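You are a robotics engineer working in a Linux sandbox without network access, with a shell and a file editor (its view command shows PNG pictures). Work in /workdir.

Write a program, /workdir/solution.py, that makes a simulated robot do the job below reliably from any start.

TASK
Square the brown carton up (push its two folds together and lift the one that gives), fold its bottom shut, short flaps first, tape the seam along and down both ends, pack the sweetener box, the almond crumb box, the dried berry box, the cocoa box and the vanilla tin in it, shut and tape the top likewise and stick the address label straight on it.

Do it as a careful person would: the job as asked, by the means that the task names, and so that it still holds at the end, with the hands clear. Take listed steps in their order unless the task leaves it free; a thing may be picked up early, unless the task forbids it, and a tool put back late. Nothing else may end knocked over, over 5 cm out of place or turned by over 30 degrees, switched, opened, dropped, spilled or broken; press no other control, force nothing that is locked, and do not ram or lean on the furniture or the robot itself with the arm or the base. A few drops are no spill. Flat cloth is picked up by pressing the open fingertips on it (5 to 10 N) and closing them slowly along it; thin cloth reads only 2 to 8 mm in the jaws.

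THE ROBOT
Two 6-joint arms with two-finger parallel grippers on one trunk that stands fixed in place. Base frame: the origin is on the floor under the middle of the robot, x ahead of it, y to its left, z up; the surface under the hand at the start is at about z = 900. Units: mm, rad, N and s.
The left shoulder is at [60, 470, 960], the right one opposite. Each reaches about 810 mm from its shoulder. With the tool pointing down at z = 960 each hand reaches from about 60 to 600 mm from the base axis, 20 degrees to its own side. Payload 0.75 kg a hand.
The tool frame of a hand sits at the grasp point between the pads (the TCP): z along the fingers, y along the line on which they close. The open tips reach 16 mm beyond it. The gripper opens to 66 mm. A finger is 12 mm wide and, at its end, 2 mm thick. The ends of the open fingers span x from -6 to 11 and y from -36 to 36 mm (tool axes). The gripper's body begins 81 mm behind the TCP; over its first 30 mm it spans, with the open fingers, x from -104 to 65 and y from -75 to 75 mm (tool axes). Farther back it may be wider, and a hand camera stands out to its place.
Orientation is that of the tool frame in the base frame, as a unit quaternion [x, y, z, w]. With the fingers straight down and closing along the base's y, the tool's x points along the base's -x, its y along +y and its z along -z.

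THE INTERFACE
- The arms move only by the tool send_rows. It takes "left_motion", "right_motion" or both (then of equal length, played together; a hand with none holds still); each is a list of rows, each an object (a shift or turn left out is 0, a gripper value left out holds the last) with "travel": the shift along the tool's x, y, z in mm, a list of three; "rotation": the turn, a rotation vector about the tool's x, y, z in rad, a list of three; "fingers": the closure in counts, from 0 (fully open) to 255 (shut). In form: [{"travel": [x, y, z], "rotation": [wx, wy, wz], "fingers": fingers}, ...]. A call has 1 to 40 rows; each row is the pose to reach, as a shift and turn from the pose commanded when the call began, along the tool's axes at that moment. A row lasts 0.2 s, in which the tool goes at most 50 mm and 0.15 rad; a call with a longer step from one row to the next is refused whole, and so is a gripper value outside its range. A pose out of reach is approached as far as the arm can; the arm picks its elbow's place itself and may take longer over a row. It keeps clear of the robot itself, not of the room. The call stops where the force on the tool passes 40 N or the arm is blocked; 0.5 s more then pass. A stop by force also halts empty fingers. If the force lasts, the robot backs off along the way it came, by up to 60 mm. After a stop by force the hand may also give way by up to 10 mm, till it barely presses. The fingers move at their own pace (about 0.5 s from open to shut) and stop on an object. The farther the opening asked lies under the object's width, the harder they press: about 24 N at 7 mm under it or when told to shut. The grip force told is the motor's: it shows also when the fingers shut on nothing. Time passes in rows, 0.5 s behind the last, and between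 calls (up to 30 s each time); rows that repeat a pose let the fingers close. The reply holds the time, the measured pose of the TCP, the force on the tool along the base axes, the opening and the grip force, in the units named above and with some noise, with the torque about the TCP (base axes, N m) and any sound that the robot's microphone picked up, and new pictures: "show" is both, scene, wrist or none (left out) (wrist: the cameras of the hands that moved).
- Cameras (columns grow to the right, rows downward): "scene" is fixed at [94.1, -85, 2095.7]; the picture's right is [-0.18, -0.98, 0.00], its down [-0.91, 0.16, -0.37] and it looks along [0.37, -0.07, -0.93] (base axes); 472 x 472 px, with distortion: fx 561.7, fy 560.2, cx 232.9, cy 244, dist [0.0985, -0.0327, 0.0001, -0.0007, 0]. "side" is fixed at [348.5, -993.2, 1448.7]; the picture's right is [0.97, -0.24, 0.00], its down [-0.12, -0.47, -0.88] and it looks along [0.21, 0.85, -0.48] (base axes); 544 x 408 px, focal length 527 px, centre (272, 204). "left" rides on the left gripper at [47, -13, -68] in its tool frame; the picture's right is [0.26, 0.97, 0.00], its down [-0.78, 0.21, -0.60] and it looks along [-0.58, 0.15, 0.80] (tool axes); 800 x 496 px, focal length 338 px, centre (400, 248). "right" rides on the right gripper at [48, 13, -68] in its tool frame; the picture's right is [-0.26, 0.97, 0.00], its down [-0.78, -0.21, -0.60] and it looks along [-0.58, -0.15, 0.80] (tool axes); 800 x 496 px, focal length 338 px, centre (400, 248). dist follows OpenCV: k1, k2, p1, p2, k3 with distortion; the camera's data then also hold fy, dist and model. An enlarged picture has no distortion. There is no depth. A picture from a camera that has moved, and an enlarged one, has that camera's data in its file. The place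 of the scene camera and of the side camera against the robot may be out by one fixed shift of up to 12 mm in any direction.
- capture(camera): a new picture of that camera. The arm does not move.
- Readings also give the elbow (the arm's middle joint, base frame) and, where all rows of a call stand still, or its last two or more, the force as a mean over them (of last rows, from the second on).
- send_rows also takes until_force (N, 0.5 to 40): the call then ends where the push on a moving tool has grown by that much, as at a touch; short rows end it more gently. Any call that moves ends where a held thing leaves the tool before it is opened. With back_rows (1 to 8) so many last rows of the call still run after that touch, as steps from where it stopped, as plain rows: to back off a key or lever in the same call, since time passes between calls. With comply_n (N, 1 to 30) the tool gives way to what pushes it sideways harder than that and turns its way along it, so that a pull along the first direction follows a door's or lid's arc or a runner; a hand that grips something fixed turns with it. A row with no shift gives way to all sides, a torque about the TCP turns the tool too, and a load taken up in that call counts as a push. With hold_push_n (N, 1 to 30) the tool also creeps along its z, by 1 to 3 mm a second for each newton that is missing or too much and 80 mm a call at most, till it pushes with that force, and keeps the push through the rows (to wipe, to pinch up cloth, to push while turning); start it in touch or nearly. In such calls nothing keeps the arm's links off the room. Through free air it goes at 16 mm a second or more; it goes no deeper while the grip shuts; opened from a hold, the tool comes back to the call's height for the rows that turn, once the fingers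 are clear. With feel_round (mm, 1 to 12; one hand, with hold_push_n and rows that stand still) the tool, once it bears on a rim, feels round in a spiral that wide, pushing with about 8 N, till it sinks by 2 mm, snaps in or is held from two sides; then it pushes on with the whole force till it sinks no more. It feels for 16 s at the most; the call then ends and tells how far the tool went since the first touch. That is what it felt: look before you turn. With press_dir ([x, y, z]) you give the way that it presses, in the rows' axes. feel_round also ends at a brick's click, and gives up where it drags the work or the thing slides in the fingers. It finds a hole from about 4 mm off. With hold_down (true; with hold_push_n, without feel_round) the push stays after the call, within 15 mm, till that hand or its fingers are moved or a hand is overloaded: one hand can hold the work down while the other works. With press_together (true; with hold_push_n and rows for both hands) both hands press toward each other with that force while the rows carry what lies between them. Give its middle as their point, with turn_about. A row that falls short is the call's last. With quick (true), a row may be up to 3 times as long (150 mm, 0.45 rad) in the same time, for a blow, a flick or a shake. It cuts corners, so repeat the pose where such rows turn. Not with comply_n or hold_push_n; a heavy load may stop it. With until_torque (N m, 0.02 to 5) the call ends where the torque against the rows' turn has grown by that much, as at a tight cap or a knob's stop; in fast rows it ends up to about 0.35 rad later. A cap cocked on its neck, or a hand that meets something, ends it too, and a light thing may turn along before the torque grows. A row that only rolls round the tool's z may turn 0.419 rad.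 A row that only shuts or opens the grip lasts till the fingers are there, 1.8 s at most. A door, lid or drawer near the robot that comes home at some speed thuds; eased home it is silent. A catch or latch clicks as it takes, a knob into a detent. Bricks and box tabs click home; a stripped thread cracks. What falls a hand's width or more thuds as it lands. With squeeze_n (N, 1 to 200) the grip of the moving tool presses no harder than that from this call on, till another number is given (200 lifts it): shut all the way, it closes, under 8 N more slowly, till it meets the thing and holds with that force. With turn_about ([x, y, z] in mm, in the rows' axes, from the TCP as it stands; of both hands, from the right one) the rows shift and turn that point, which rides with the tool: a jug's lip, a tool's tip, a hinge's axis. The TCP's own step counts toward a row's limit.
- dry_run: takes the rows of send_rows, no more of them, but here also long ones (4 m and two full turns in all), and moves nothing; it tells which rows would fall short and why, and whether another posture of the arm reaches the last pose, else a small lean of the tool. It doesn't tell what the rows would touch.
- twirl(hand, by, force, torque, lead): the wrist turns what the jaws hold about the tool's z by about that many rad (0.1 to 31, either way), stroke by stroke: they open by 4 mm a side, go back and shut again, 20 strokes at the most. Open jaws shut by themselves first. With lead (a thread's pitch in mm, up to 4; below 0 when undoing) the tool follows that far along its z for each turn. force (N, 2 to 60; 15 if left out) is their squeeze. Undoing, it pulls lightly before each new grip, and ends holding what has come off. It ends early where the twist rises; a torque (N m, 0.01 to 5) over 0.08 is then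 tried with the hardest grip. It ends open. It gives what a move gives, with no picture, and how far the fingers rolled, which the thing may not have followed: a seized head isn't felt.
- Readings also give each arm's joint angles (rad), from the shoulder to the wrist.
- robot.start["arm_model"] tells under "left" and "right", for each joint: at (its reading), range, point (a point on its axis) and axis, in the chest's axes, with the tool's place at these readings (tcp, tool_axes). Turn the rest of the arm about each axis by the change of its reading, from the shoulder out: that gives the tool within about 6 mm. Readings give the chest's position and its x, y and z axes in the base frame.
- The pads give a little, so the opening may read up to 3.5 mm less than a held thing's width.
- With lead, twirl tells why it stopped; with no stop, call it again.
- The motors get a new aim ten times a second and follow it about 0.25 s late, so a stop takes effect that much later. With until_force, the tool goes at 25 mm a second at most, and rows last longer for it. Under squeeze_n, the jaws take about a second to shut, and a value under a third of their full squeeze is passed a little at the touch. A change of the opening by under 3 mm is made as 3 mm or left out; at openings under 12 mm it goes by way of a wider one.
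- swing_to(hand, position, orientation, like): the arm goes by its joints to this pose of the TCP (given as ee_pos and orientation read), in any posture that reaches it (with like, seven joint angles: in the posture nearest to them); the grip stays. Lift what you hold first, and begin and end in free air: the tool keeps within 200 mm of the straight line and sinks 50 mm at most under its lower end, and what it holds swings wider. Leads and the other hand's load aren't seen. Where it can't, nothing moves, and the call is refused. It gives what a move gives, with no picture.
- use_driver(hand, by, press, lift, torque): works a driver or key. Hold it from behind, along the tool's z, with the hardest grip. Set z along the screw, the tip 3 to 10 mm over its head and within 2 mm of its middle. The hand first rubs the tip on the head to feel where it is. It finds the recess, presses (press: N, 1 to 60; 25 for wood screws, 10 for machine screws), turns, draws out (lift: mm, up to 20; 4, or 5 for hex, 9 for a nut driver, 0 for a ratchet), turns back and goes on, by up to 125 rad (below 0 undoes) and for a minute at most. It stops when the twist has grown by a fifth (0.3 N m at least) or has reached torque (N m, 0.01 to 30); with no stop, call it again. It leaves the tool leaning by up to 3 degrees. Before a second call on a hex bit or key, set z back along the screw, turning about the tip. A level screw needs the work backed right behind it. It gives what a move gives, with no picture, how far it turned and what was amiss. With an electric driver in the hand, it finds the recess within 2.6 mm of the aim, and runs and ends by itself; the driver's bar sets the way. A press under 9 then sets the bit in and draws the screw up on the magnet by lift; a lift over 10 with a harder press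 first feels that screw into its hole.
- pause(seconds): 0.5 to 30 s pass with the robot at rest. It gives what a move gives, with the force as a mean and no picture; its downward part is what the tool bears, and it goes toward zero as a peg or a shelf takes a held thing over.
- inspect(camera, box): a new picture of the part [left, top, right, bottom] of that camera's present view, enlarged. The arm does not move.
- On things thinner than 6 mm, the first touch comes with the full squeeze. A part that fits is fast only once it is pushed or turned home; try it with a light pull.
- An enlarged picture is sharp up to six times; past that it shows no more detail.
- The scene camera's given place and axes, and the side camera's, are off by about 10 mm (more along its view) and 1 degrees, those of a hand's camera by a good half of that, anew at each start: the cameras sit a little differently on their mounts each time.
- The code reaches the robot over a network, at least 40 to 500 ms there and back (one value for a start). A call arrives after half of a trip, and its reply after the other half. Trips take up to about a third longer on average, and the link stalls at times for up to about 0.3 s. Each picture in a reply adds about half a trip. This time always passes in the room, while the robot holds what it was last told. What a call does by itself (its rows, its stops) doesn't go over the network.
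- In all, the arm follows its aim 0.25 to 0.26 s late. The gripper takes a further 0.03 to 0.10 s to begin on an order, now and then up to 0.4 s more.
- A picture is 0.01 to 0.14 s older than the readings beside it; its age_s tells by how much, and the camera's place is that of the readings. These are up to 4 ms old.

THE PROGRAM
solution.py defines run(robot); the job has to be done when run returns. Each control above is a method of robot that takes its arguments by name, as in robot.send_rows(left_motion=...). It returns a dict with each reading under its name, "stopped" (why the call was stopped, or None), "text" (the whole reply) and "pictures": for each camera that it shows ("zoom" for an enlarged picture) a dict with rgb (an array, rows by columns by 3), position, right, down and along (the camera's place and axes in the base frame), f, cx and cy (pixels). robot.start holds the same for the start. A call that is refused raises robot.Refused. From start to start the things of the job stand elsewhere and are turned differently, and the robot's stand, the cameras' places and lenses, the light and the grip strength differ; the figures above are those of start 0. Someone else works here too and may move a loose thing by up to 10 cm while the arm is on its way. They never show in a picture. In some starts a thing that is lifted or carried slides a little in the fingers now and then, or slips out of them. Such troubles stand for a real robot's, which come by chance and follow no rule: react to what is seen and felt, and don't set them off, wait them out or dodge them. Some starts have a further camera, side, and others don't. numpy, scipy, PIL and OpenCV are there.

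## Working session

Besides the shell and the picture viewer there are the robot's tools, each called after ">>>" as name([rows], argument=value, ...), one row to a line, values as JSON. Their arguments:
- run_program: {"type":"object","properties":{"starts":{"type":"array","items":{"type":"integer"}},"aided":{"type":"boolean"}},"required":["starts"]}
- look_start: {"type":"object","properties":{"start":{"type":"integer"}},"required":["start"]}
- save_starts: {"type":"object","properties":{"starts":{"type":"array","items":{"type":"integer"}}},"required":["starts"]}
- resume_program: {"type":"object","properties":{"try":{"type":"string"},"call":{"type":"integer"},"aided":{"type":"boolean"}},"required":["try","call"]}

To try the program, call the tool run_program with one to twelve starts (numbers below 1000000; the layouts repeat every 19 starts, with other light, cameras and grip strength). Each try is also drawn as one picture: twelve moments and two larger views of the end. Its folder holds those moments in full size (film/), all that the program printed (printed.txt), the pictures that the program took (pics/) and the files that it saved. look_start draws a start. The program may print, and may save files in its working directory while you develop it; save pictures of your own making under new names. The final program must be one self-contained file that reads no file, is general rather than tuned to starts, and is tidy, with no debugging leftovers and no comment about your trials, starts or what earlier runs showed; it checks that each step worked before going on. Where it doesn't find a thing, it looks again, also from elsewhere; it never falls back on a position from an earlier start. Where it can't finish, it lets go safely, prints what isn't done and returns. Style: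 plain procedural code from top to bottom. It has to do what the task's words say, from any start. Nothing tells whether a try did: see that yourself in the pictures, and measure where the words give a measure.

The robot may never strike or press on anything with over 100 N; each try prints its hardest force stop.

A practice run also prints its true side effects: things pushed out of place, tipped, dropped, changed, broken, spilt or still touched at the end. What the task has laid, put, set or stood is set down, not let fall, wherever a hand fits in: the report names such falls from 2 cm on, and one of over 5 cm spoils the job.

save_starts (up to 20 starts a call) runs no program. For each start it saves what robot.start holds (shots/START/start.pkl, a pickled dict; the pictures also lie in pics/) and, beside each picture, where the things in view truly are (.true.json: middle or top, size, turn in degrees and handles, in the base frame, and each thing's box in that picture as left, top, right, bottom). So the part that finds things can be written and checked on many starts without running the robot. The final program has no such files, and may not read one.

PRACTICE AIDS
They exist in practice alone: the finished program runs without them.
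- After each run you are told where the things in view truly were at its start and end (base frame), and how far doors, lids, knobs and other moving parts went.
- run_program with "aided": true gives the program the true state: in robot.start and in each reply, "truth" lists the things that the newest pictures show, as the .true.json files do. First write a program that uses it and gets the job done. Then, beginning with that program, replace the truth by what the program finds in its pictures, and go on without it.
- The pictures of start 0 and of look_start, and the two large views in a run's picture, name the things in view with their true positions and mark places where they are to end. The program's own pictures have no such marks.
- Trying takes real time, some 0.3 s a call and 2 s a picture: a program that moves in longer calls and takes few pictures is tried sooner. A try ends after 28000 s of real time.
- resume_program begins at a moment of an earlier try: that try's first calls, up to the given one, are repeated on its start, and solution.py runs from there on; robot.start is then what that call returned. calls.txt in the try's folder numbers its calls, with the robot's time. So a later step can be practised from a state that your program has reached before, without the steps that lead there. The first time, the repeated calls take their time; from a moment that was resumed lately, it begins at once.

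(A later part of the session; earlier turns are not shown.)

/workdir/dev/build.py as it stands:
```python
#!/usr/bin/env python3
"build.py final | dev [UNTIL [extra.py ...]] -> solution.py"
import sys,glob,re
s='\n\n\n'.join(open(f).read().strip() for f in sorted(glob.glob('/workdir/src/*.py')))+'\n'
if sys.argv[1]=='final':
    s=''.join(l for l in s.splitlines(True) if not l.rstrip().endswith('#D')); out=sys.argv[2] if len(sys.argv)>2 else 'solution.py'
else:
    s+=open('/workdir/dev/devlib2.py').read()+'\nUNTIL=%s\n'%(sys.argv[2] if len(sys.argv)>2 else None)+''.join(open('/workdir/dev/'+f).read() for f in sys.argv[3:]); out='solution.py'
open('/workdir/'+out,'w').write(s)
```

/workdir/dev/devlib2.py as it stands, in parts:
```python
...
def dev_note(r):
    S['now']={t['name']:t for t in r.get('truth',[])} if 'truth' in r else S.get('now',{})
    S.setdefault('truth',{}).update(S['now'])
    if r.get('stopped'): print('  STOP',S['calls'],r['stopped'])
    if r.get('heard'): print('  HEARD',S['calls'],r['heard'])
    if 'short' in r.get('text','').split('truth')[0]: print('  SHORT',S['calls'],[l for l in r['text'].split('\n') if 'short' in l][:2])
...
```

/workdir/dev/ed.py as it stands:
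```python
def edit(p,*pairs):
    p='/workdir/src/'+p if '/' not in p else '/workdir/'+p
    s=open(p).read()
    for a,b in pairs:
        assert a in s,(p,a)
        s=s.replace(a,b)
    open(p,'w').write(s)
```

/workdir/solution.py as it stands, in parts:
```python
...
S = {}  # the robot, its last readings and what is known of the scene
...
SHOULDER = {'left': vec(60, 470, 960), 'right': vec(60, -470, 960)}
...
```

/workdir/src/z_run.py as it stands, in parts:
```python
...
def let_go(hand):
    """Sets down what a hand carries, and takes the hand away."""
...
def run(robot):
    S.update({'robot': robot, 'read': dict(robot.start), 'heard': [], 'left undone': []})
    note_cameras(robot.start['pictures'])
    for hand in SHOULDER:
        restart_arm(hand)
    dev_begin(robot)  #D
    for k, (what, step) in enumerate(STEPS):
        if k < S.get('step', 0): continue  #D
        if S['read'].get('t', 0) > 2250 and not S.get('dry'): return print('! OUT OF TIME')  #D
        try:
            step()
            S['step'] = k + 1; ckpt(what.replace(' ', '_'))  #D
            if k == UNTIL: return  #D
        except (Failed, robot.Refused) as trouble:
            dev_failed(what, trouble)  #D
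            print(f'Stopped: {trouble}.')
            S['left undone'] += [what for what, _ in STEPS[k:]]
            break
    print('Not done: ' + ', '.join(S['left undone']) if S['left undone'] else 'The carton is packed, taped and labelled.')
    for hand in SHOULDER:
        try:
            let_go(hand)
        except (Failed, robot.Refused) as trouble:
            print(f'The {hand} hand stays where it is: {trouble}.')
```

```bash
cd /workdir && cat src/a_base.py
```

```text
"""Makes up the brown carton, packs it, tapes it and labels it.

Units are mm, degrees and seconds; joint angles are in rad.
A frame is (origin, axes). The carton's frame has its origin on the table under the
carton's middle, and the axes: across (away from the robot), along (to the left), up.
A hand's pose is (point between the fingertips, tool axes[, opening of the jaws[, force that it exerts]]).
"""
import itertools
import re

import cv2
import numpy as np
from scipy.optimize import least_squares
from scipy.spatial.transform import Rotation

S = {}  # the robot, its last readings and what is known of the scene


class Failed(Exception):
    """A step could not be done."""


def require(ok, trouble):
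    if not ok:
        raise Failed(trouble)


# ---------------------------------------------------------------- geometry

def vec(*a):
    return np.array(a if len(a) > 1 else a[0], float)


X, Y, UP = np.eye(3)
norm = np.linalg.norm


def unit(v):
    return v / norm(v)


def sin(deg):
    return np.sin(np.radians(deg))


def cos(deg):
    return np.cos(np.radians(deg))


def rx(deg):
    c, s = cos(deg), sin(deg)
    return vec([1, 0, 0], [0, c, -s], [0, s, c])


def ry(deg):
    c, s = cos(deg), sin(deg)
    return vec([c, 0, s], [0, 1, 0], [-s, 0, c])


def rz(deg):
    c, s = cos(deg), sin(deg)
    return vec([c, -s, 0], [s, c, 0], [0, 0, 1])


def rot(v):
    return Rotation.from_rotvec(v).as_matrix()


def rotvec(R):
    return Rotation.from_matrix(R).as_rotvec()


def heading(v):
    return np.degrees(np.arctan2(v[1], v[0]))


def wrap(deg, period=360):
    return (deg + period / 2) % period - period / 2


def aim(azimuth, dip, roll=0):
    """Tool axes for fingers that point that way; at roll 0 the jaws close level."""
    return rz(azimuth) @ ry(90 + dip) @ rz(roll)


def at(frame, *local):
    return frame[0] + frame[1] @ vec(*local)


def local(frame, p):
    return (p - frame[0]) @ frame[1]


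# ---------------------------------------------------------------- the arms

SHOULDER = {'left': vec(60, 470, 960), 'right': vec(60, -470, 960)}
MIRROR = {'left': -1, 'right': 1}
UPPER_ARM, FOREARM, HAND, ELBOW_OFFSET = 305.94, 300.0, 216.0, 0.1974
TIP = 16.0       # fingertips beyond the TCP
REACH = 596.0    # shoulder to wrist
OPEN = 66.0
Q_LOW = vec(-3.02, -1.78, 0.06, -3.02, 0.03, -3.02)
Q_HIGH = vec(3.02, 1.19, 3.07, 3.02, 2.17, 3.02)
FRICTION = vec(.0045, .008, .008, .0024, .003, .005)  # how far each joint trails its command
STIFFNESS = vec(75, 180, 180, 68, 45, 23) * 1000      # N mm a rad
PARK = {'left': (vec(200, 560, 1150), aim(30, 80)), 'right': (vec(200, -560, 1150), aim(-30, 80))}
NO_FORCE = np.zeros(3)
EMPTY = {'lever': np.zeros(3), 'weight': 0, 'centre': np.zeros(3)}  # where a hand presses, and its load


def forward(hand, q):
    """Fingertips, tool axes, elbow and wrist for six joint angles."""
    d, m = np.degrees(q), MIRROR[hand]
    base = rz(m * d[0])
    fore = base @ ry(d[1] + d[2])
    R = fore @ rz(m * d[3]) @ ry(d[4]) @ rz(m * d[5])
    elbow = SHOULDER[hand] + base @ ry(np.degrees(q[1] + ELBOW_OFFSET))[:, 2] * UPPER_ARM
    wrist = elbow + fore[:, 2] * FOREARM
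    return wrist + R[:, 2] * HAND, R, elbow, wrist


def inverse(hand, p, R, beyond=0):
    """Joint angles for a pose, or None if they lie beyond their ranges by more than that."""
    d, m = p - R[:, 2] * HAND - SHOULDER[hand], MIRROR[hand]
    far = norm(d)
    if not 60 < far < UPPER_ARM + FOREARM - 1:
        return None
    turn, lean = np.arctan2(d[1], d[0]), np.arccos(d[2] / far)
    a = np.arccos((UPPER_ARM**2 + far**2 - FOREARM**2) / (2 * UPPER_ARM * far))
    b = np.arccos((FOREARM**2 + far**2 - UPPER_ARM**2) / (2 * FOREARM * far))
    M = (rz(np.degrees(turn)) @ ry(np.degrees(lean + b))).T @ R
    q = vec(m * turn, lean - a - ELBOW_OFFSET, a + b + ELBOW_OFFSET,
            m * np.arctan2(M[1, 2], M[0, 2]), np.arccos(np.clip(M[2, 2], -1, 1)),
            m * np.arctan2(M[2, 1], -M[2, 0]))
    return q if (q > Q_LOW - beyond).all() and (q < Q_HIGH + beyond).all() else None


def stretch(hand, p, R):
    return norm(p - R[:, 2] * HAND - SHOULDER[hand])


def reachable(hand, p, R, *_):
    return stretch(hand, p, R) <= REACH and inverse(hand, p, R) is not None


def within_reach(hand, p, R):
    """The tool axes, leaned about the fingertips as far as the arm's length demands."""
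    if stretch(hand, p, R) <= REACH:
        return R
    d = p - SHOULDER[hand]
    allowed = np.arccos(np.clip((d @ d + HAND**2 - REACH**2) / (2 * HAND * norm(d)), -1, 1))
    return rot(unit(np.cross(R[:, 2], d)) * (np.arccos(R[:, 2] @ unit(d)) - allowed)) @ R


def sag(hand, q):
    """How far the joints give under the arm's own weight."""
    _, R, elbow, wrist = forward(hand, q)
    out = vec(np.cos(q[0]), MIRROR[hand] * np.sin(q[0]), 0)
    upper, fore = (elbow - SHOULDER[hand]) @ out / 300, (wrist - elbow) @ out / 300
    tool, moment = R[:, 2] @ out, np.cross(UP, R[:, 2])
    pitch_axis = R @ rz(-MIRROR[hand] * np.degrees(q[5]))[:, 1]
    return vec(0, .0164 * upper + .0097 * fore + .0047 * tool, .011 * fore - .002 * tool,
               .015 * MIRROR[hand] * moment @ unit(wrist - elbow), .005 * moment @ pitch_axis, 0)


def give(hand, q, force, lever):
    """How far the joints give when a point of the tool exerts a force."""
    def point(angles):
        tip, R = forward(hand, angles)[:2]
        return tip + R @ lever

    if not force.any():
        return 0
    return vec([(point(q + step) - point(q)) @ force for step in np.eye(6) * 1e-4]) / 1e-4 / STIFFNESS


# ---------------------------------------------------------------- clearance

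def hand_points(hand, opening):
    """Points on the hand's surface (x, y, z from the fingertips, radius) in tool axes."""
    points = []
    for side in (-1, 1):
        for back in (0, 12, 24, 36, 52, 68):
            wide, thick = 6 + .34 * back, 2 + .36 * back
            points += [(x, side * (opening / 2 + y), -back, 0)
                       for x in (-wide, 0, wide) for y in (0, thick)]
    points += [(x, y, z, 0) for x in (-22, 22) for y in range(-75, 76, 15) for z in (-94, -124)]
    points += [(x, y, z, 0) for x in (-104, -80, -55) for y in (-22, 0, 22) for z in (-114, -156)]
    points += [(55, 15 * MIRROR[hand], -92, 16), (35, 15 * MIRROR[hand], -102, 8)]
    return vec(points + [(0, 0, z, 35) for z in (-151, -181, -216)])


def block(centre, axes, size):
    return vec(centre), axes, vec(size) / 2


def distance(points, thing):
    centre, axes, half = thing
    d = np.abs((points[:, :3] - centre) @ axes) - half
    return (norm(np.maximum(d, 0), axis=1) + np.minimum(d.max(1), 0) - points[:, 3]).min()


def clearance(hand, p, R, opening, things):
    """The least distance between the hand in that pose and some blocks."""
    points = hand_points(hand, opening)
    points[:, :3] = p + points[:, :3] @ R.T
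    return min((distance(points, t) for t in things), default=99.)


# ---------------------------------------------------------------- motion

def note(reply):
    """Keeps the readings of a reply, and what was heard."""
    S['calls'] += 1  #D
    S['read'].update(reply)
    S['heard'] += [word.strip() for word in (reply.get('heard') or '').split(',') if word]
    dev_note(reply)  #D
    return reply


def as_read(hand):
    """The fingertips, the tool axes and the joint angles, as the motors tell them."""
    R = Rotation.from_quat(S['read'][hand + '_orientation']).as_matrix()
    return vec(S['read'][hand + '_ee_pos']) + R[:, 2] * TIP, R, np.delete(vec(S['read'][hand + '_joint angles']), 2)


def true_pose(hand, reading, error):
    """The pose for a reading, given by how much the six joints and the arm's base are off."""
    p, R, q = reading
    (read_p, read_R), (true_p, true_R) = forward(hand, q)[:2], forward(hand, q + error[:6])[:2]
    return p + true_p - read_p + error[6:], true_R @ read_R.T @ R


def where(hand):
    return true_pose(hand, as_read(hand), S['error'][hand])


def width(hand):
    return S['read'][hand + '_grip_width']


def goal(hand):
    return S[hand]['goal']


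def lag(hand):
    """From where the fingertips, or the point of the tool that they hold, are told to be to where they are."""
    return where(hand)[0] - goal(hand)[0] + (where(hand)[1] - goal(hand)[1]) @ S[hand]['lever']


def restart_arm(hand):
    """Takes a free arm's state from its readings."""
    q = as_read(hand)[2]
    arm = S.setdefault(hand, {'goal': (None, None, width(hand)), **EMPTY})
    arm.update(goal=(*where(hand), arm['goal'][2], NO_FORCE), sent=forward(hand, q - sag(hand, q))[:2],
               q=q + S['error'][hand][:6], slack=np.zeros(6), trim=np.zeros(6))


def in_full(pose, last):
    """A pose with the last opening and with no force, unless it gives them."""
    return (*pose, *(last[2], NO_FORCE)[len(pose) - 2:])


def between(a, b, t):
    """The pose at the share t of the way from a to b."""
    return (a[0] + (b[0] - a[0]) * t, a[1] @ rot(rotvec(a[1].T @ b[1]) * t),
            *(u + (v - u) * t for u, v in zip(a[2:], b[2:])))


def rows_needed(a, b, speed, spin):
    turn = np.degrees(norm(rotvec(a[1].T @ b[1])))
    harder = norm(b[3] - a[3]) if len(a) > 3 else 0
    return max(1, int(np.ceil(max(norm(b[0] - a[0]) / speed, turn / spin, harder / 1.5) - 1e-6)))


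def commands(hand, path, keep_trim):
    """What to tell the arm so that it follows the path despite sag, friction and the force that it exerts."""
    arm, error, out = dict(S[hand]), S['error'][hand], []
    for pose in path:
        p, R, opening, force = in_full(pose, arm['goal'])
        if not keep_trim:
            moved = norm(p - arm['goal'][0]) / 200 + norm(rotvec(R.T @ arm['goal'][1]))
            arm['trim'] = arm['trim'] * np.exp(-moved)
        R = within_reach(hand, p, R)
        aimed = p + arm['trim'][:3] - error[6:]
        q = inverse(hand, aimed, within_reach(hand, aimed, rot(arm['trim'][3:]) @ R), vec(.02, .02, .02, .1, .05, .11))
        if q is None or np.abs(q - arm['q']).max() > 1.2:
            dev_reach(hand, p, R, q, arm['q'])  #D
            raise Failed(f'the {hand} hand cannot reach {p.round()}')
        arm['slack'] = np.clip(arm['slack'] + 2 * (q - arm['q']) / FRICTION, -1, 1)
        arm['q'], arm['goal'] = q, (p, R, opening, force)
        told = (np.clip(q - error[:6], Q_LOW, Q_HIGH) - sag(hand, q) + FRICTION * arm['slack']
                + give(hand, q, force, arm['lever']) + give(hand, q, arm['weight'] * UP, arm['centre']))
        out.append((*forward(hand, told)[:2], opening))
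    return out, arm


def row(start, pose):
    tcp, tcp0 = pose[0] - pose[1][:, 2] * TIP, start[0] - start[1][:, 2] * TIP
    return {'travel': ((tcp - tcp0) @ start[1]).tolist(),
            'rotation': rotvec(start[1].T @ pose[1]).tolist(),
            'fingers': int(round(255 * (1 - np.clip(pose[2] / OPEN, 0, 1))))}


def play(paths, keep_trim=False, stops=3):
    """Runs equally long lists of poses, one for each moving hand. It goes on after so many stops."""
    planned = {h: commands(h, path, keep_trim) for h, path in paths.items()}
    dev_path(paths)  #D
    poses, places = {h: [(*S[h]['sent'], planned[h][0][0][2])] for h in paths}, []
    for place, step in enumerate(zip(*(planned[h][0] for h in paths))):
        n = max(rows_needed(poses[h][-1], pose, 46, 8.4) for h, pose in zip(paths, step))
        places += [place] * n
        for h, pose in zip(paths, step):
            last = poses[h][-1]
            poses[h] += [between(last, pose, k / n) for k in range(1, n + 1)]
    done, size = 0, int(np.ceil(len(places) / np.ceil(len(places) / 40)))
    while done < len(places):
        end = min(len(places), done + size)
        for h in paths:
            for k in range(done + 1, end + 1):
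                if norm(rotvec(poses[h][done][1].T @ poses[h][k][1])) > 2.8:
                    end = min(end, k - 1)
        motion = {h + '_motion': [row(poses[h][done], pose) for pose in poses[h][done + 1:end + 1]]
                  for h in paths}
        for h in paths:
            S[h] = {**planned[h][1], 'sent': poses[h][end][:2]}
        reply = note(S['robot'].send_rows(**motion))
        if reply.get('stopped'):
            found = re.search(r'row (\d+)', reply['stopped'])
            place = places[min(done + int(found[1]), end) - 1 if found else done]
            return go_on({h: path[place:] for h, path in paths.items()}, reply['stopped'], keep_trim, stops)
        if 'out of reach' in reply['text'] and any(norm(as_read(h)[0] - poses[h][end][0]) > 45 for h in paths):
            for h in paths:
                restart_arm(h)
            raise Failed('a pose was out of reach')
        done = end


def go_on(rest, why, keep_trim, stops):
    """Plays the rest of a motion after a stop, at which both hands' commands fell back to their readings."""
    length = len(next(iter(rest.values())))
    paths = {h: rest.get(h, [goal(h)] * length) for h in SHOULDER}
    for h in SHOULDER:
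        trim = S[h]['trim']
        restart_arm(h)
        S[h].update(sent=as_read(h)[:2], trim=trim)
    slipped = 'left the tool' in why
    if not (slipped or stops):
        raise Failed('the arm was stopped')
    for h in SHOULDER:
        poses = [goal(h)] + [in_full(pose, goal(h)) for pose in paths[h]]
        paths[h] = [between(a, b, (k + 1) / n) for a, b, n in zip(poses, poses[1:], [5, 3, 2] + [1] * length)
                    for k in range(n)]
    play(paths, keep_trim, stops - (not slipped))


def move(speed=30, spin=7, keep_trim=False, **ways):
    """Moves hands together through a pose or a list of poses, at mm and degrees a row."""
    ways = {h: way if isinstance(way, list) else [way] for h, way in ways.items()}
    paths, last = {h: [] for h in ways}, {h: goal(h) for h in ways}
    for i in range(max(map(len, ways.values()))):
        to = {h: in_full(way[min(i, len(way) - 1)], last[h]) for h, way in ways.items()}
        n = max(rows_needed(last[h], to[h], speed, spin) for h in ways)
        for h in ways:
            paths[h] += [between(last[h], to[h], k / n) for k in range(1, n + 1)]
        last = to
    play(paths, keep_trim)


def together(steps):
    """Each hand's list of poses, from steps that give a pose for each hand."""
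    steps = list(steps)
    return {h: [step[h] for step in steps] for h in steps[0]}


def shifted(hand, offset):
    return goal(hand)[0] + offset, *goal(hand)[1:3]


def above(hand, pose, rise):
    """A pose that much higher, and nearer to the shoulder where the arm would be at full stretch."""
    p, R = pose[0] + rise * UP, pose[1]
    inward = unit((SHOULDER[hand] - p) * (1, 1, 0))
    while stretch(hand, p, R) > max(REACH - rise / 4, 560):
        p = p + 2 * inward
    return p, R, *pose[2:3]


def lift_off(hand, rise, speed=18):
    """Takes the pressure off a hand, where it is, and raises it."""
    pose = where(hand)[0], *goal(hand)[1:3]
    move(speed=speed, **{hand: [above(hand, pose, up) for up in (4, 16, rise)]})


def jaws(hand, opening):
    """Opens or shuts the jaws and gives the width that they come to."""
    p, R, _, force = goal(hand)
    play({hand: [(p, R, opening, force)]}, True)
    return width(hand)


def wait(seconds):
    note(S['robot'].pause(seconds=seconds))


def settle(*hands, within=1.2, rounds=3):
    """Trims the commands until free hands are where they are told to be."""
    for _ in range(rounds):
        off = [h for h in hands if within < norm(lag(h)) < 25 + norm(S[h]['lever']) / 10]
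        if not off:
            return
        for h in off:
            error = np.concatenate([where(h)[0] - goal(h)[0], rotvec(where(h)[1] @ goal(h)[1].T)])
            S[h]['trim'] = S[h]['trim'] - 0.8 * error
        play({h: [goal(h)] for h in off}, True)


def lower_until_stopped(hand, most, step=5):
    """Lowers a hand until it stays behind its command, and gives its fingertips' height."""
    for _ in range(int(np.ceil(most / step))):
        move(speed=step, keep_trim=True, **{hand: shifted(hand, -step * UP)})
        if lag(hand)[2] > 4.5:
            return where(hand)[0][2]
    raise Failed(f'the {hand} hand met nothing below it')


def press_down(hand, newtons):
    """Presses on what is just under the fingertips, and gives their height."""
    for _ in range(3):
        p, R, opening, force = goal(hand)
        move(speed=6, keep_trim=True, **{hand: (p + UP * lag(hand)[2] * force.any(), R, opening, -newtons * UP)})
        if abs(lag(hand)[2]) < 4:
            break
    return where(hand)[0][2]


def joint_path(hand, pose):
    """Poses on the way to one far off, with the joints turning evenly."""
    p, R, opening, _ = in_full(pose, goal(hand))
    q0, q1 = S[hand]['q'], inverse(hand, p, within_reach(hand, p, R))
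    if q1 is None:
        dev_reach(hand, p, R, q1, q0)  #D
        raise Failed(f'the {hand} hand cannot reach {p.round()}')
    n = int(np.abs(q1 - q0).max() / 0.15) + 2
    return [(*forward(hand, q0 + (q1 - q0) * k / n)[:2], opening) for k in range(1, n + 1)]


def swing(speed=44, **poses):
    """Brings hands to far poses through free air."""
    move(speed=speed, spin=8.2, **{h: joint_path(h, pose) for h, pose in poses.items()})


def park(*hands):
    swing(**{h: PARK[h] for h in hands})


def holds(hand, size):
    return size - 4.5 < width(hand) < size + 3 and width(hand) > 1
```

```bash
cd /workdir && cat dev/devlib2.py | head -80
```

```text
# ---- development aids
import pickle, builtins, time, os, traceback
from PIL import Image
np.set_printoptions(precision=1, suppress=True, linewidth=200)
SC={}
def safe(f):
    def g(*a,**k):
        try: return f(*a,**k)
        except (KeyError,TypeError,IndexError,ValueError) as e:
            if S.get('truth'): print('   (dev',f.__name__,repr(e)[:60],')')
    return g
def T(name): return S['truth'].get(name) or S['truth'].get('brown carton '+name)
def dev_score(n,s,**k): SC[n]=round(float(s),2); SC.update(k); SC['last']=SC[n]
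def dev_note(r):
    S['now']={t['name']:t for t in r.get('truth',[])} if 'truth' in r else S.get('now',{})
    S.setdefault('truth',{}).update(S['now'])
    if r.get('stopped'): print('  STOP',S['calls'],r['stopped'])
    if r.get('heard'): print('  HEARD',S['calls'],r['heard'])
    if 'short' in r.get('text','').split('truth')[0]: print('  SHORT',S['calls'],[l for l in r['text'].split('\n') if 'short' in l][:2])
def dev_reach(h,p,R,q,q0):
    global Q_LOW,Q_HIGH
    a,b=Q_LOW,Q_HIGH; Q_LOW,Q_HIGH=a-9,b+9; print('  REACH',h,p,R[:,2]*100,round(stretch(h,p,R)),'from',q0,'to',inverse(h,p,within_reach(h,p,R))); Q_LOW,Q_HIGH=a,b
def dev_path(paths): pass
def dev_state(): return {k:v for k,v in S.items() if k not in('robot','carton view','read')}
def ckpt(name):
    pickle.dump(dev_state(),open(f'ck_{name}.pkl','wb')); print('CKPT',name,S['calls'],'t',S['read'].get('t'),'cpu %.0f'%time.process_time(),time.strftime('%H:%M:%S'))
def dev_save(pic,cam):
    p=dict(pic); p['rgb']=cv2.imencode('.png',p['rgb'])[1]; who=[f.name for f in traceback.extract_stack()[:-2] if f.name not in('find','other_views','<genexpr>')][-1]
    pickle.dump(dict(pic=p,cam=cam,state=dev_state(),read={k:v for k,v in S['read'].items() if k[:4] in('left','righ')}),open(f"v_{S['calls']:04d}_{who}.pkl",'wb'))
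def rep(h,tag=''):
    e=np.degrees(rotvec(where(h)[1]@goal(h)[1].T))
    print(S['calls'],tag,h[0],where(h)[0].round(),'lag',lag(h),'rot %.1f'%norm(e),'F',vec(S['read'][h+'_wrist_force']).astype(int),'w',width(h))
@safe
def cart(tag=''):
    o=['']
    for n,t in S.get('now',{}).items():
        if n=='brown carton': o[0]=f"C{vec(t['centre']).astype(int)} y{t['yaw']:.0f} t{t['tilt']}"
        elif n.startswith('brown carton') and 'now' in t and abs(t['now'])>=1.5:
            w=n.split(); o.append(w[2][0].upper()+w[3][0]+f"={t['now']:.0f}")
    if S.get('now'): print('   ',S['calls'],tag,' '.join(o[:1]+sorted(o[1:])))
def tell(word,tag=''):
    for n,t in S.get('now',{}).items():
        if word in n: print('   ',tag,n,t['centre'],t.get('yaw'),t.get('tilt'))
def true_frame():
    t=T('brown carton'); f=vec(t['centre'])*[1,1,0]; a=wrap(t['yaw']+90,180)
    ref=vec(S['now']['brown carton inside top']['centre']) if 'brown carton inside top' in S['now'] else S['carton'][0]
    o=min((f+s*73.5*rz(a)[:,0] for s in(1,-1)),key=lambda o:norm((o-ref)[:2])); sh=90-S['truth'].get('brown carton left wall',{'now':90})['now']
    return flat_frame(*(o-rz(a)[:,1]*73.5*sin(sh))[:2],a)
@safe
def rel(h,tag=''):
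    print('   ',tag,h[0],'in carton',local(true_frame() if S['truth'] else S['carton'],where(h)[0]),'lag',lag(h)@S['carton'][1],'F',(vec(S['read'][h+'_wrist_force'])@S['carton'][1]).astype(int))
def dev_gun_true():
    t=T('red tape gun'); c,h=vec(t['centre']),vec(t['handles'][0])
    G=where('right')[1]@GRIP.T; want=unit(c-h); have=unit(G@vec(93.5,18.5,0))
    G=rot(np.cross(have,want))@G
    if abs(G[2,1])>.4: G=rot(want*(G[2,2]-cos(t['tilt']))/(np.cross(G[:,2],want)[2]))@G
    return c,G
@safe
def dev_roller(step=None):
    if S.get('dry'): return
    o=''
    if 'red tape gun' in S['now']:
        c,G=dev_gun_true(); f=true_frame(); o='true %s yaw %.0f'%(local(f,c+G@ROLLER).round(),wrap(heading(-G[:,2])-heading(f[1][:,0])))
        o+=' lean %.0f moved %s %.0f'%(np.degrees(np.arctan2(*((G[:,0]@f[1])[1:]*(1,-1)))),local(S['carton'],f[0])[:2].round(),wrap(heading(f[1][:,0])-heading(S['carton'][1][:,0])))
    print('  ',S['calls'],[round(float(a)) if np.ndim(a)==0 else vec(a).round().astype(int).tolist() for a in step],'lag',(lag('right')@S['carton'][1]).round(),o,'w',width('right'))
@safe
def dev_found(what,f):
    o=''; name={'flat carton':'brown carton','carton':'brown carton','label':'address label','tape gun':'red tape gun','held gun':'red tape gun'}.get(what,what); t=S['truth'].get(name)
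    if t and what=='held gun':
        g=dev_gun_true(); o='err %s rot %s'%(((at(f,*ROLLER)-at(g,*ROLLER))@S['carton'][1]).round(),(np.degrees(rotvec(f[1]@g[1].T))@S['carton'][1]).round())
    elif t:
        g=flat_frame(*t['centre'][:2],wrap(t['yaw']+90*(what!='tape gun'),180))
        if what=='flat carton': g=nudged(g,0,105-FLAT_HALF,0)
        if what=='carton': g=true_frame()
        e=(local(g,f[0])[:2].round().astype(int),wrap(heading(f[1][:,0])-heading(g[1][:,0]),180)*('tin' not in what)); o='err %s %.1f'%e+' BAD'*int(norm(e[0])>8 or abs(e[1])>5)
    if what=='carton':
        o+=' flaps %s shear %.0f'%(f[2].round().astype(int),SC['numbers'][3])
        if t:
            e=S['end']; g=lambda w:S['truth'].get(f'brown carton {w} {e} flap',{}).get('now',np.nan); a=(vec(g('back'),g('left'),g('front'),g('right')) if e=='bottom' else vec(g('front'),g('left'),g('back'),g('right')))
            o+=' true %s'%a.round()+' BADFLAP'*int(np.nanmax(np.abs(a-f[2])[::2])>10)
```

```bash
cd /workdir && python3 - <<'EOF'
exec(open('dev/ed.py').read())
s=open('dev/devlib2.py').read()
s=s.replace("def dev_note(r):\n","class OutOfTime(Exception): pass\ndef dev_note(r):\n    if r.get('t',0)>2380 and not S.get('dry'): raise OutOfTime\n")
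open('dev/devlib2.py','w').write(s)
edit('z_run.py',
("""        if S['read'].get('t', 0) > 2250 and not S.get('dry'): return print('! OUT OF TIME')  #D
""",""),
("""        except (Failed, robot.Refused) as trouble:
            dev_failed""","""        except OutOfTime: return print('! OUT OF TIME')  #D
        except (Failed, robot.Refused) as trouble:
            dev_failed"""),
("""    for hand in SHOULDER:
        try:
            let_go(hand)
""","""    for hand in SHOULDER:
        try:
            let_go(hand)
        except OutOfTime: return print('! OUT OF TIME')  #D
"""))
EOF
python3 dev/build.py dev && SEED=2 python3 dev/dry.py 3 | tail -3 | cut -c1-200; grep -n "^UNTIL" solution.py; df -h /workdir | tail -1; du -sh runs; cp -r src src_bak_0245
```

```text
3 [(16, 2)] 538 calls 1777s ok touch_spot/lboard=-3 lift_off/lboard=1 touch_spot/rtable=4 crease_short_f/rlean=8 hold_far_flap/llean=8 roll/Gleft40=16 roll/Gleft60=9 roll/Gleft80=10 roll/Gleft100=18 r
2618:UNTIL=None
/dev/vda        252G  4.5G   77G   6% /
2.8G	runs
```

>>> run_program(starts=[47,49,52,53,54,55,56,58,60,62,64,65], aided=true)

```text
start 47: the program ran to its end; ended at 2208 s after 955 calls; force stops 0; side effects: none; picture: runs/092_start47/film.png
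truly, at the start (base frame, mm): brown carton middle [440.0, -281.0, 902.0], turned -70.0 degrees; sweetener box middle [560.0, 20.0, 932.0], turned -90.0 degrees; brown carton inside top [400.0, -295.0, 976.0], turned -70.0 degrees; almond crumb box middle [560.0, -60.0, 932.0], turned -90.0 degrees; dried berry box middle [385.0, 75.0, 931.0], turned -90.0 degrees; cocoa box middle [385.0, 165.0, 931.0], turned -90.0 degrees; vanilla tin middle [400.0, -20.0, 934.0], turned -90.0 degrees; address label middle [521.0, 150.0, 989.0], turned -90.0 degrees; brown carton left bottom flap middle [352.0, -278.0, 908.0], turned to 0.0 degrees (shut 90.0, open 0.0); brown carton left wall middle [429.0, -250.0, 908.0], turned to 2.0 degrees (shut 90.0, open 0.0); brown carton front bottom flap middle [360.0, -310.0, 902.0], turned to 0.0 degrees (shut 90.0, open 0.0); brown carton left top flap middle [505.0, -223.0, 908.0], turned to 0.0 degrees (shut 90.0, open 0.0); brown carton front top flap middle [520.0, -252.0, 902.0], turned to 0.0 degrees (shut 90.0, open 0.0); beater middle [656.0, 659.0, 1045.0], turned 1.0 degrees; back left ring key middle [644.0, 459.0, 903.0], slid to -0.0 (shut 0.0, open 2.0); front left ring key middle [644.0, 485.0, 903.0], slid to -0.0 (shut 0.0, open 2.0)
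truly, at the end (base frame, mm): brown carton middle [442.0, -177.0, 950.0], turned -49.0 degrees; sweetener box middle [448.0, -240.0, 925.0], turned -144.0 degrees; brown carton inside top [386.0, -226.0, 908.0], turned -49.0 degrees; almond crumb box middle [376.0, -169.0, 925.0], turned 41.0 degrees; dried berry box middle [401.0, -289.0, 924.0], turned -142.0 degrees; cocoa box middle [316.0, -199.0, 924.0], turned 46.0 degrees; vanilla tin middle [360.0, -241.0, 923.0], turned 7.0 degrees; address label middle [383.0, -221.0, 1001.0], turned -139.0 degrees; brown carton back wall middle [330.0, -275.0, 950.0], turned to 90.2 degrees (shut 90.0, open 0.0); brown carton back top flap middle [358.0, -251.0, 998.0], turned to 89.6 degrees (shut 90.0, open 0.0); red tape gun middle [452.0, -676.0, 929.0], turned 7.0 degrees; brown carton right top flap middle [432.0, -278.0, 994.0], turned to 89.7 degrees (shut 90.0, open 0.0); brown carton right wall middle [456.0, -306.0, 950.0], turned to 89.8 degrees (shut 90.0, open 0.0); brown carton back bottom flap middle [358.0, -251.0, 902.0], turned to 90.0 degrees (shut 90.0, open 0.0); brown carton left top flap middle [340.0, -173.0, 994.0], turned to 89.7 degrees (shut 90.0, open 0.0)
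truly, parts that move: brown carton left bottom flap turns from 90 (shut) to 0 (open) degrees: 0 at the start, -1.4 to 150.3 on the way, 89.7 at the end; brown carton left wall turns from 90 (shut) to 0 (open) degrees: 2 at the start, 2 to 135 on the way, 89.8 at the end; brown carton front bottom flap turns from 90 (shut) to 0 (open) degrees: 0 at the start, -2.2 to 90.5 on the way, 90 at the end; brown carton left top flap turns from 90 (shut) to 0 (open) degrees: 0 at the start, -1.9 to 125.7 on the way, 89.7 at the end; brown carton front top flap turns from 90 (shut) to 0 (open) degrees: 0 at the start, -67.1 to 90.3 on the way, 88.9 at the end; back left ring key slides from 0 (shut) to 2 (open) mm: -0 at the start, -0 to -0 on the way, -0 at the end; front left ring key slides from 0 (shut) to 2 (open) mm: -0 at the start, -0 to -0 on the way, -0 at the end; brown carton back bottom flap turns from 90 (shut) to 0 (open) degrees: 0 at the start, -27.3 to 90.4 on the way, 90 at the end
  STOP 182 stopped in row 8 (right hand): the held thing left the tool; the commanded pose is now the measured one
Taping was broken off: the tape gun is caught
The carton is packed, taped and labelled.

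start 49: the program ran to its end; ended at 2086 s after 861 calls; force stops 0; side effects: none; picture: runs/092_start49/film.png
truly, at the start (base frame, mm): brown carton middle [428.0, -237.0, 902.0], turned -95.0 degrees; sweetener box middle [560.0, 120.0, 932.0], turned -90.0 degrees; brown carton inside top [386.0, -234.0, 976.0], turned -95.0 degrees; almond crumb box middle [560.0, 40.0, 932.0], turned -90.0 degrees; dried berry box middle [385.0, 175.0, 931.0], turned -90.0 degrees; cocoa box middle [385.0, 265.0, 931.0], turned -90.0 degrees; vanilla tin middle [400.0, 80.0, 934.0], turned -90.0 degrees; address label middle [521.0, 250.0, 989.0], turned -90.0 degrees; brown carton left bottom flap middle [349.0, -198.0, 908.0], turned to 0.0 degrees (shut 90.0, open 0.0); brown carton front bottom flap middle [343.0, -230.0, 902.0], turned to 0.0 degrees (shut 90.0, open 0.0); brown carton left wall middle [430.0, -205.0, 908.0], turned to 2.0 degrees (shut 90.0, open 0.0); brown carton left top flap middle [511.0, -211.0, 908.0], turned to 0.0 degrees (shut 90.0, open 0.0); brown carton back bottom flap middle [331.0, -375.0, 911.0], turned to 0.0 degrees (shut 90.0, open 0.0); brown carton front top flap middle [512.0, -244.0, 902.0], turned to 0.0 degrees (shut 90.0, open 0.0); brown carton right bottom flap middle [332.0, -407.0, 904.0], turned to -0.0 degrees (shut 90.0, open 0.0); brown carton back wall middle [416.0, -382.0, 911.0], turned to 178.0 degrees (shut 90.0, open 0.0)
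truly, at the end (base frame, mm): brown carton middle [441.0, -145.0, 950.0], turned -52.0 degrees; sweetener box middle [441.0, -211.0, 925.0], turned -150.0 degrees; brown carton inside top [382.0, -191.0, 908.0], turned -52.0 degrees; almond crumb box middle [382.0, -133.0, 925.0], turned 35.0 degrees; dried berry box middle [390.0, -255.0, 924.0], turned -153.0 degrees; cocoa box middle [319.0, -158.0, 924.0], turned 35.0 degrees; vanilla tin middle [356.0, -206.0, 923.0], turned 82.0 degrees; address label middle [380.0, -182.0, 1000.0], turned -141.0 degrees; red tape gun middle [458.0, -571.0, 929.0], turned 0.0 degrees; brown carton back wall middle [324.0, -237.0, 950.0], turned to 90.3 degrees (shut 90.0, open 0.0); brown carton back top flap middle [353.0, -214.0, 998.0], turned to 90.1 degrees (shut 90.0, open 0.0); brown carton right top flap middle [425.0, -246.0, 994.0], turned to 90.0 degrees (shut 90.0, open 0.0); brown carton right wall middle [448.0, -275.0, 950.0], turned to 89.7 degrees (shut 90.0, open 0.0)
truly, parts that move: brown carton left bottom flap turns from 90 (shut) to 0 (open) degrees: 0 at the start, 0 to 148.4 on the way, 89.7 at the end; brown carton front bottom flap turns from 90 (shut) to 0 (open) degrees: 0 at the start, -3 to 90.4 on the way, 90 at the end; brown carton left wall turns from 90 (shut) to 0 (open) degrees: 2 at the start, 2 to 135 on the way, 89.7 at the end; brown carton left top flap turns from 90 (shut) to 0 (open) degrees: 0 at the start, -0.3 to 127.5 on the way, 90 at the end; brown carton back bottom flap turns from 90 (shut) to 0 (open) degrees: 0 at the start, -29.4 to 90.3 on the way, 90 at the end; brown carton front top flap turns from 90 (shut) to 0 (open) degrees: 0 at the start, -43.7 to 90.4 on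 the way, 90.3 at the end; brown carton right bottom flap turns from 90 (shut) to 0 (open) degrees: -0 at the start, -1.1 to 150.2 on the way, 89.7 at the end; brown carton back wall turns from 90 (shut) to 0 (open) degrees: 178 at the start, 45 to 178 on the way, 90.3 at the end
  STOP 156 stopped in row 8 (right hand): the held thing left the tool; the commanded pose is now the measured one
  STOP 172 stopped in row 8 (right hand): the held thing left the tool; the commanded pose is now the measured one
  STOP 735 stopped in row 6 (right hand): the held thing left the tool; the commanded pose is now the measured one
The carton is packed, taped and labelled.

start 52: the program ran to its end; ended at 1973 s after 862 calls; force stops 0; side effects: none; picture: runs/092_start52/film.png
truly, at the start (base frame, mm): brown carton middle [474.0, -195.0, 902.0], turned -90.0 degrees; sweetener box middle [560.0, 120.0, 932.0], turned -90.0 degrees; brown carton inside top [432.0, -195.0, 976.0], turned -90.0 degrees; almond crumb box middle [560.0, 40.0, 932.0], turned -90.0 degrees; dried berry box middle [385.0, 175.0, 931.0], turned -90.0 degrees; cocoa box middle [385.0, 265.0, 931.0], turned -90.0 degrees; vanilla tin middle [400.0, 80.0, 934.0], turned -90.0 degrees; address label middle [521.0, 250.0, 989.0], turned -90.0 degrees; brown carton left bottom flap middle [393.0, -162.0, 908.0], turned to 0.0 degrees (shut 90.0, open 0.0); brown carton front bottom flap middle [389.0, -195.0, 902.0], turned to 0.0 degrees (shut 90.0, open 0.0); brown carton left wall middle [474.0, -162.0, 908.0], turned to 2.0 degrees (shut 90.0, open 0.0); brown carton back bottom flap middle [389.0, -340.0, 911.0], turned to 0.0 degrees (shut 90.0, open 0.0); brown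 carton right bottom flap middle [393.0, -373.0, 904.0], turned to -0.0 degrees (shut 90.0, open 0.0); brown carton left top flap middle [556.0, -162.0, 908.0], turned to 0.0 degrees (shut 90.0, open 0.0); brown carton back wall middle [474.0, -340.0, 911.0], turned to 178.0 degrees (shut 90.0, open 0.0); brown carton front top flap middle [560.0, -195.0, 902.0], turned to 0.0 degrees (shut 90.0, open 0.0)
truly, at the end (base frame, mm): brown carton middle [440.0, -137.0, 950.0], turned -48.0 degrees; sweetener box middle [445.0, -201.0, 925.0], turned -142.0 degrees; brown carton inside top [385.0, -187.0, 908.0], turned -48.0 degrees; almond crumb box middle [376.0, -128.0, 925.0], turned 44.0 degrees; dried berry box middle [403.0, -259.0, 924.0], turned -140.0 degrees; cocoa box middle [321.0, -165.0, 924.0], turned 45.0 degrees; vanilla tin middle [364.0, -207.0, 923.0], turned 86.0 degrees; address label middle [378.0, -177.0, 1000.0], turned -138.0 degrees; red tape gun middle [476.0, -543.0, 929.0], turned 1.0 degrees; brown carton back wall middle [329.0, -237.0, 950.0], turned to 90.2 degrees (shut 90.0, open 0.0); brown carton back top flap middle [357.0, -212.0, 998.0], turned to 90.1 degrees (shut 90.0, open 0.0); brown carton right top flap middle [431.0, -239.0, 994.0], turned to 89.9 degrees (shut 90.0, open 0.0); brown carton right wall middle [456.0, -267.0, 950.0], turned to 89.8 degrees (shut 90.0, open 0.0)
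truly, parts that move: brown carton left bottom flap turns from 90 (shut) to 0 (open) degrees: 0 at the start, -1 to 142.6 on the way, 89.7 at the end; brown carton front bottom flap turns from 90 (shut) to 0 (open) degrees: 0 at the start, -2 to 90.5 on the way, 90 at the end; brown carton left wall turns from 90 (shut) to 0 (open) degrees: 2 at the start, 2 to 135 on the way, 89.8 at the end; brown carton back bottom flap turns from 90 (shut) to 0 (open) degrees: 0 at the start, -26.7 to 90.5 on the way, 90 at the end; brown carton right bottom flap turns from 90 (shut) to 0 (open) degrees: -0 at the start, -0 to 149.5 on the way, 89.7 at the end; brown carton left top flap turns from 90 (shut) to 0 (open) degrees: 0 at the start, -1 to 125.9 on the way, 89.9 at the end; brown carton back wall turns from 90 (shut) to 0 (open) degrees: 178 at the start, 45 to 178 on the way, 90.2 at the end; brown carton front top flap turns from 90 (shut) to 0 (open) degrees: 0 at the start, -44.5 to 90.3 on the way, 90.2 at the end
  STOP 143 stopped in row 8 (right hand): the held thing left the tool; the commanded pose is now the measured one
  STOP 144 stopped in row 2 (right hand): the held thing left the tool; the commanded pose is now the measured one
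  STOP 362 stopped in row 6 (left hand): the held thing left the tool; the commanded pose is now the measured one
The carton is packed, taped and labelled.

start 53: the program ran to its end; ended at 1949 s after 849 calls; force stops 1, the hardest at 40 N; side effects: none; picture: runs/092_start53/film.png
truly, at the start (base frame, mm): brown carton middle [474.0, -295.0, 902.0], turned -90.0 degrees; sweetener box middle [560.0, 20.0, 932.0], turned -90.0 degrees; brown carton inside top [432.0, -295.0, 976.0], turned -90.0 degrees; almond crumb box middle [560.0, -60.0, 932.0], turned -90.0 degrees; dried berry box middle [385.0, 75.0, 931.0], turned -90.0 degrees; cocoa box middle [385.0, 165.0, 931.0], turned -90.0 degrees; vanilla tin middle [400.0, -20.0, 934.0], turned -90.0 degrees; address label middle [521.0, 150.0, 989.0], turned -90.0 degrees; brown carton left bottom flap middle [393.0, -262.0, 908.0], turned to 0.0 degrees (shut 90.0, open 0.0); brown carton front bottom flap middle [389.0, -295.0, 902.0], turned to 0.0 degrees (shut 90.0, open 0.0); brown carton left wall middle [474.0, -262.0, 908.0], turned to 2.0 degrees (shut 90.0, open 0.0); beater middle [656.0, 659.0, 1045.0], turned 1.0 degrees; back left ring key middle [644.0, 459.0, 903.0], slid to -0.0 (shut 0.0, open 2.0); front left ring key middle [644.0, 485.0, 903.0], slid to -0.0 (shut 0.0, open 2.0); brown carton back bottom flap middle [389.0, -440.0, 911.0], turned to 0.0 degrees (shut 90.0, open 0.0); front right ring key middle [644.0, 433.0, 903.0], slid to -0.0 (shut 0.0, open 2.0)
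truly, at the end (base frame, mm): brown carton middle [441.0, -182.0, 950.0], turned -51.0 degrees; sweetener box middle [445.0, -248.0, 925.0], turned -144.0 degrees; brown carton inside top [383.0, -229.0, 908.0], turned -51.0 degrees; almond crumb box middle [380.0, -173.0, 925.0], turned 43.0 degrees; dried berry box middle [397.0, -300.0, 924.0], turned -138.0 degrees; cocoa box middle [322.0, -203.0, 924.0], turned 44.0 degrees; vanilla tin middle [359.0, -247.0, 923.0], turned -4.0 degrees; address label middle [374.0, -220.0, 1000.0], turned -139.0 degrees; brown carton back wall middle [325.0, -275.0, 950.0], turned to 90.0 degrees (shut 90.0, open 0.0); brown carton back top flap middle [354.0, -252.0, 998.0], turned to 90.1 degrees (shut 90.0, open 0.0); red tape gun middle [468.0, -648.0, 929.0], turned 4.0 degrees; brown carton right top flap middle [427.0, -283.0, 994.0], turned to 89.9 degrees (shut 90.0, open 0.0); brown carton right wall middle [450.0, -312.0, 950.0], turned to 90.0 degrees (shut 90.0, open 0.0); brown carton back bottom flap middle [354.0, -252.0, 902.0], turned to 90.0 degrees (shut 90.0, open 0.0); brown carton left top flap middle [339.0, -174.0, 994.0], turned to 89.9 degrees (shut 90.0, open 0.0); brown carton right bottom flap middle [427.0, -283.0, 905.0], turned to 89.7 degrees (shut 90.0, open 0.0)
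truly, parts that move: brown carton left bottom flap turns from 90 (shut) to 0 (open) degrees: 0 at the start, -1.2 to 147.3 on the way, 89.7 at the end; brown carton front bottom flap turns from 90 (shut) to 0 (open) degrees: 0 at the start, -1.6 to 90.7 on the way, 90 at the end; brown carton left wall turns from 90 (shut) to 0 (open) degrees: 2 at the start, 2 to 135 on the way, 90 at the end; back left ring key slides from 0 (shut) to 2 (open) mm: -0 at the start, -0 to -0 on the way, -0 at the end; front left ring key slides from 0 (shut) to 2 (open) mm: -0 at the start, -0 to -0 on the way, -0 at the end; brown carton back bottom flap turns from 90 (shut) to 0 (open) degrees: 0 at the start, -30 to 90.7 on the way, 90 at the end; front right ring key slides from 0 (shut) to 2 (open) mm: -0 at the start, -0 to -0 on the way, -0 at the end; brown carton right bottom flap turns from 90 (shut) to 0 (open) degrees: -0 at the start, -0.5 to 149.8 on the way, 89.7 at the end
  STOP 156 stopped in row 8 (right hand): the held thing left the tool; the commanded pose is now the measured one
  STOP 172 stopped in row 8 (right hand): the held thing left the tool; the commanded pose is now the measured one
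  STOP 173 stopped in row 1 (right hand): the held thing left the tool; the commanded pose is now the measured one
  STOP 226 stopped in row 1 (left hand): the force on the tool passed its limit at 40 N (the readings are from after the stop); the commanded pose is now the measured one
The carton is packed, taped and labelled.

start 54: the program ran to its end; ended at 1818 s after 891 calls; force stops 0; side effects: none; picture: runs/092_start54/film.png
truly, at the start (base frame, mm): brown carton middle [475.0, -195.0, 902.0], turned -90.0 degrees; sweetener box middle [560.0, 120.0, 932.0], turned -90.0 degrees; brown carton inside top [432.0, -195.0, 976.0], turned -90.0 degrees; almond crumb box middle [560.0, 40.0, 932.0], turned -90.0 degrees; dried berry box middle [385.0, 175.0, 931.0], turned -90.0 degrees; cocoa box middle [385.0, 265.0, 931.0], turned -90.0 degrees; vanilla tin middle [400.0, 80.0, 934.0], turned -90.0 degrees; address label middle [521.0, 250.0, 989.0], turned -90.0 degrees; brown carton left bottom flap middle [393.0, -162.0, 908.0], turned to 0.0 degrees (shut 90.0, open 0.0); brown carton front bottom flap middle [389.0, -195.0, 902.0], turned to 0.0 degrees (shut 90.0, open 0.0); brown carton left wall middle [475.0, -162.0, 908.0], turned to 2.0 degrees (shut 90.0, open 0.0); brown carton back bottom flap middle [389.0, -340.0, 911.0], turned to 0.0 degrees (shut 90.0, open 0.0); brown carton left top flap middle [556.0, -162.0, 908.0], turned to 0.0 degrees (shut 90.0, open 0.0); brown carton right bottom flap middle [393.0, -373.0, 904.0], turned to -0.0 degrees (shut 90.0, open 0.0); brown carton front top flap middle [560.0, -195.0, 902.0], turned to 0.0 degrees (shut 90.0, open 0.0); brown carton back wall middle [475.0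, -340.0, 911.0], turned to 178.0 degrees (shut 90.0, open 0.0)
truly, at the end (base frame, mm): brown carton middle [446.0, -142.0, 950.0], turned -46.0 degrees; sweetener box middle [459.0, -205.0, 925.0], turned -141.0 degrees; brown carton inside top [393.0, -193.0, 908.0], turned -46.0 degrees; almond crumb box middle [376.0, -137.0, 925.0], turned 45.0 degrees; dried berry box middle [415.0, -262.0, 924.0], turned -139.0 degrees; cocoa box middle [322.0, -171.0, 924.0], turned 42.0 degrees; vanilla tin middle [372.0, -213.0, 924.0], turned -12.0 degrees; address label middle [527.0, 249.0, 990.0], turned -90.0 degrees; red tape gun middle [470.0, -541.0, 929.0], turned 1.0 degrees; brown carton back wall middle [339.0, -245.0, 950.0], turned to 90.1 degrees (shut 90.0, open 0.0); brown carton back top flap middle [366.0, -219.0, 998.0], turned to 89.9 degrees (shut 90.0, open 0.0); brown carton right top flap middle [441.0, -243.0, 994.0], turned to 90.0 degrees (shut 90.0, open 0.0)
truly, parts that move: brown carton left bottom flap turns from 90 (shut) to 0 (open) degrees: 0 at the start, -0.8 to 147.8 on the way, 89.7 at the end; brown carton front bottom flap turns from 90 (shut) to 0 (open) degrees: 0 at the start, -4.1 to 90.4 on the way, 90 at the end; brown carton left wall turns from 90 (shut) to 0 (open) degrees: 2 at the start, 2 to 135 on the way, 89.9 at the end; brown carton back bottom flap turns from 90 (shut) to 0 (open) degrees: 0 at the start, -29 to 90.4 on the way, 90 at the end; brown carton left top flap turns from 90 (shut) to 0 (open) degrees: 0 at the start, -0.9 to 127.9 on the way, 90 at the end; brown carton right bottom flap turns from 90 (shut) to 0 (open) degrees: -0 at the start, -0 to 151.6 on the way, 89.7 at the end; brown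 carton front top flap turns from 90 (shut) to 0 (open) degrees: 0 at the start, -43.5 to 90.4 on the way, 90.3 at the end; brown carton back wall turns from 90 (shut) to 0 (open) degrees: 178 at the start, 45 to 178 on the way, 90.1 at the end
  STOP 135 stopped in row 8 (right hand): the held thing left the tool; the commanded pose is now the measured one
  STOP 149 stopped in row 8 (right hand): the held thing left the tool; the commanded pose is now the measured one
FAILED stick the label on the label could not be peeled off ['stick_label', 'fetch_label']

start 55: the program ran to its end; ended at 823 s after 357 calls; force stops 0; side effects: none; picture: runs/092_start55/film.png
truly, at the start (base frame, mm): brown carton middle [475.0, -295.0, 902.0], turned -90.0 degrees; sweetener box middle [560.0, 20.0, 932.0], turned -90.0 degrees; brown carton inside top [432.0, -295.0, 976.0], turned -90.0 degrees; almond crumb box middle [560.0, -60.0, 932.0], turned -90.0 degrees; dried berry box middle [385.0, 75.0, 931.0], turned -90.0 degrees; cocoa box middle [385.0, 165.0, 931.0], turned -90.0 degrees; vanilla tin middle [400.0, -20.0, 934.0], turned -90.0 degrees; address label middle [521.0, 150.0, 989.0], turned -90.0 degrees; brown carton left bottom flap middle [393.0, -262.0, 908.0], turned to 0.0 degrees (shut 90.0, open 0.0); brown carton front bottom flap middle [389.0, -295.0, 902.0], turned to 0.0 degrees (shut 90.0, open 0.0); brown carton left wall middle [475.0, -262.0, 908.0], turned to 2.0 degrees (shut 90.0, open 0.0); beater middle [656.0, 659.0, 1045.0], turned 1.0 degrees; brown carton left top flap middle [556.0, -262.0, 908.0], turned to 0.0 degrees (shut 90.0, open 0.0); brown carton back bottom flap middle [389.0, -440.0, 911.0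], turned to 0.0 degrees (shut 90.0, open 0.0); brown carton front top flap middle [560.0, -295.0, 902.0], turned to 0.0 degrees (shut 90.0, open 0.0); pastry board middle [470.0, 65.0, 907.0], turned -90.0 degrees
truly, at the end (base frame, mm): brown carton middle [326.0, -94.0, 964.0], turned 5.0 degrees; sweetener box middle [561.0, 22.0, 932.0], turned -90.0 degrees; brown carton inside top [332.0, -164.0, 915.0], turned 5.0 degrees; almond crumb box middle [562.0, -58.0, 932.0], turned -90.0 degrees; dried berry box middle [386.0, 76.0, 931.0], turned -90.0 degrees; cocoa box middle [385.0, 166.0, 931.0], turned -90.0 degrees; vanilla tin middle [401.0, -19.0, 934.0], turned -90.0 degrees; address label middle [521.0, 152.0, 989.0], turned -90.0 degrees; brown carton back top flap middle [340.0, -251.0, 1035.0], turned to -1.3 degrees (shut 90.0, open 0.0); brown carton left top flap middle [227.0, -185.0, 1037.0], turned to -0.1 degrees (shut 90.0, open 0.0); red tape gun middle [473.0, -642.0, 929.0], turned 1.0 degrees; brown carton back wall middle [340.0, -242.0, 950.0], turned to 91.0 degrees (shut 90.0, open 0.0); brown carton left wall middle [227.0, -177.0, 956.0], turned to 89.0 degrees (shut 90.0, open 0.0)
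truly, parts that move: brown carton left bottom flap turns from 90 (shut) to 0 (open) degrees: 0 at the start, -0.7 to 148.3 on the way, 89.7 at the end; brown carton front bottom flap turns from 90 (shut) to 0 (open) degrees: 0 at the start, -1.7 to 90.3 on the way, 90 at the end; brown carton left wall turns from 90 (shut) to 0 (open) degrees: 2 at the start, 2 to 135 on the way, 89 at the end; brown carton left top flap turns from 90 (shut) to 0 (open) degrees: 0 at the start, -0.8 to 0 on the way, -0.1 at the end; brown carton back bottom flap turns from 90 (shut) to 0 (open) degrees: 0 at the start, -27.9 to 90.4 on the way, 89.7 at the end; brown carton front top flap turns from 90 (shut) to 0 (open) degrees: 0 at the start, -1.5 to 4.1 on the way, 0.8 at the end; brown carton right bottom flap turns from 90 (shut) to 0 (open) degrees: -0 at the start, -0.2 to 149.2 on the way, 89.7 at the end; brown carton right wall turns from 90 (shut) to 0 (open) degrees: 2 at the start, 2 to 89.8 on the way, 89 at the end
  STOP 153 stopped in row 8 (right hand): the held thing left the tool; the commanded pose is now the measured one
FAILED turn the carton over the long flaps would not stay open ['open_top', 'require']

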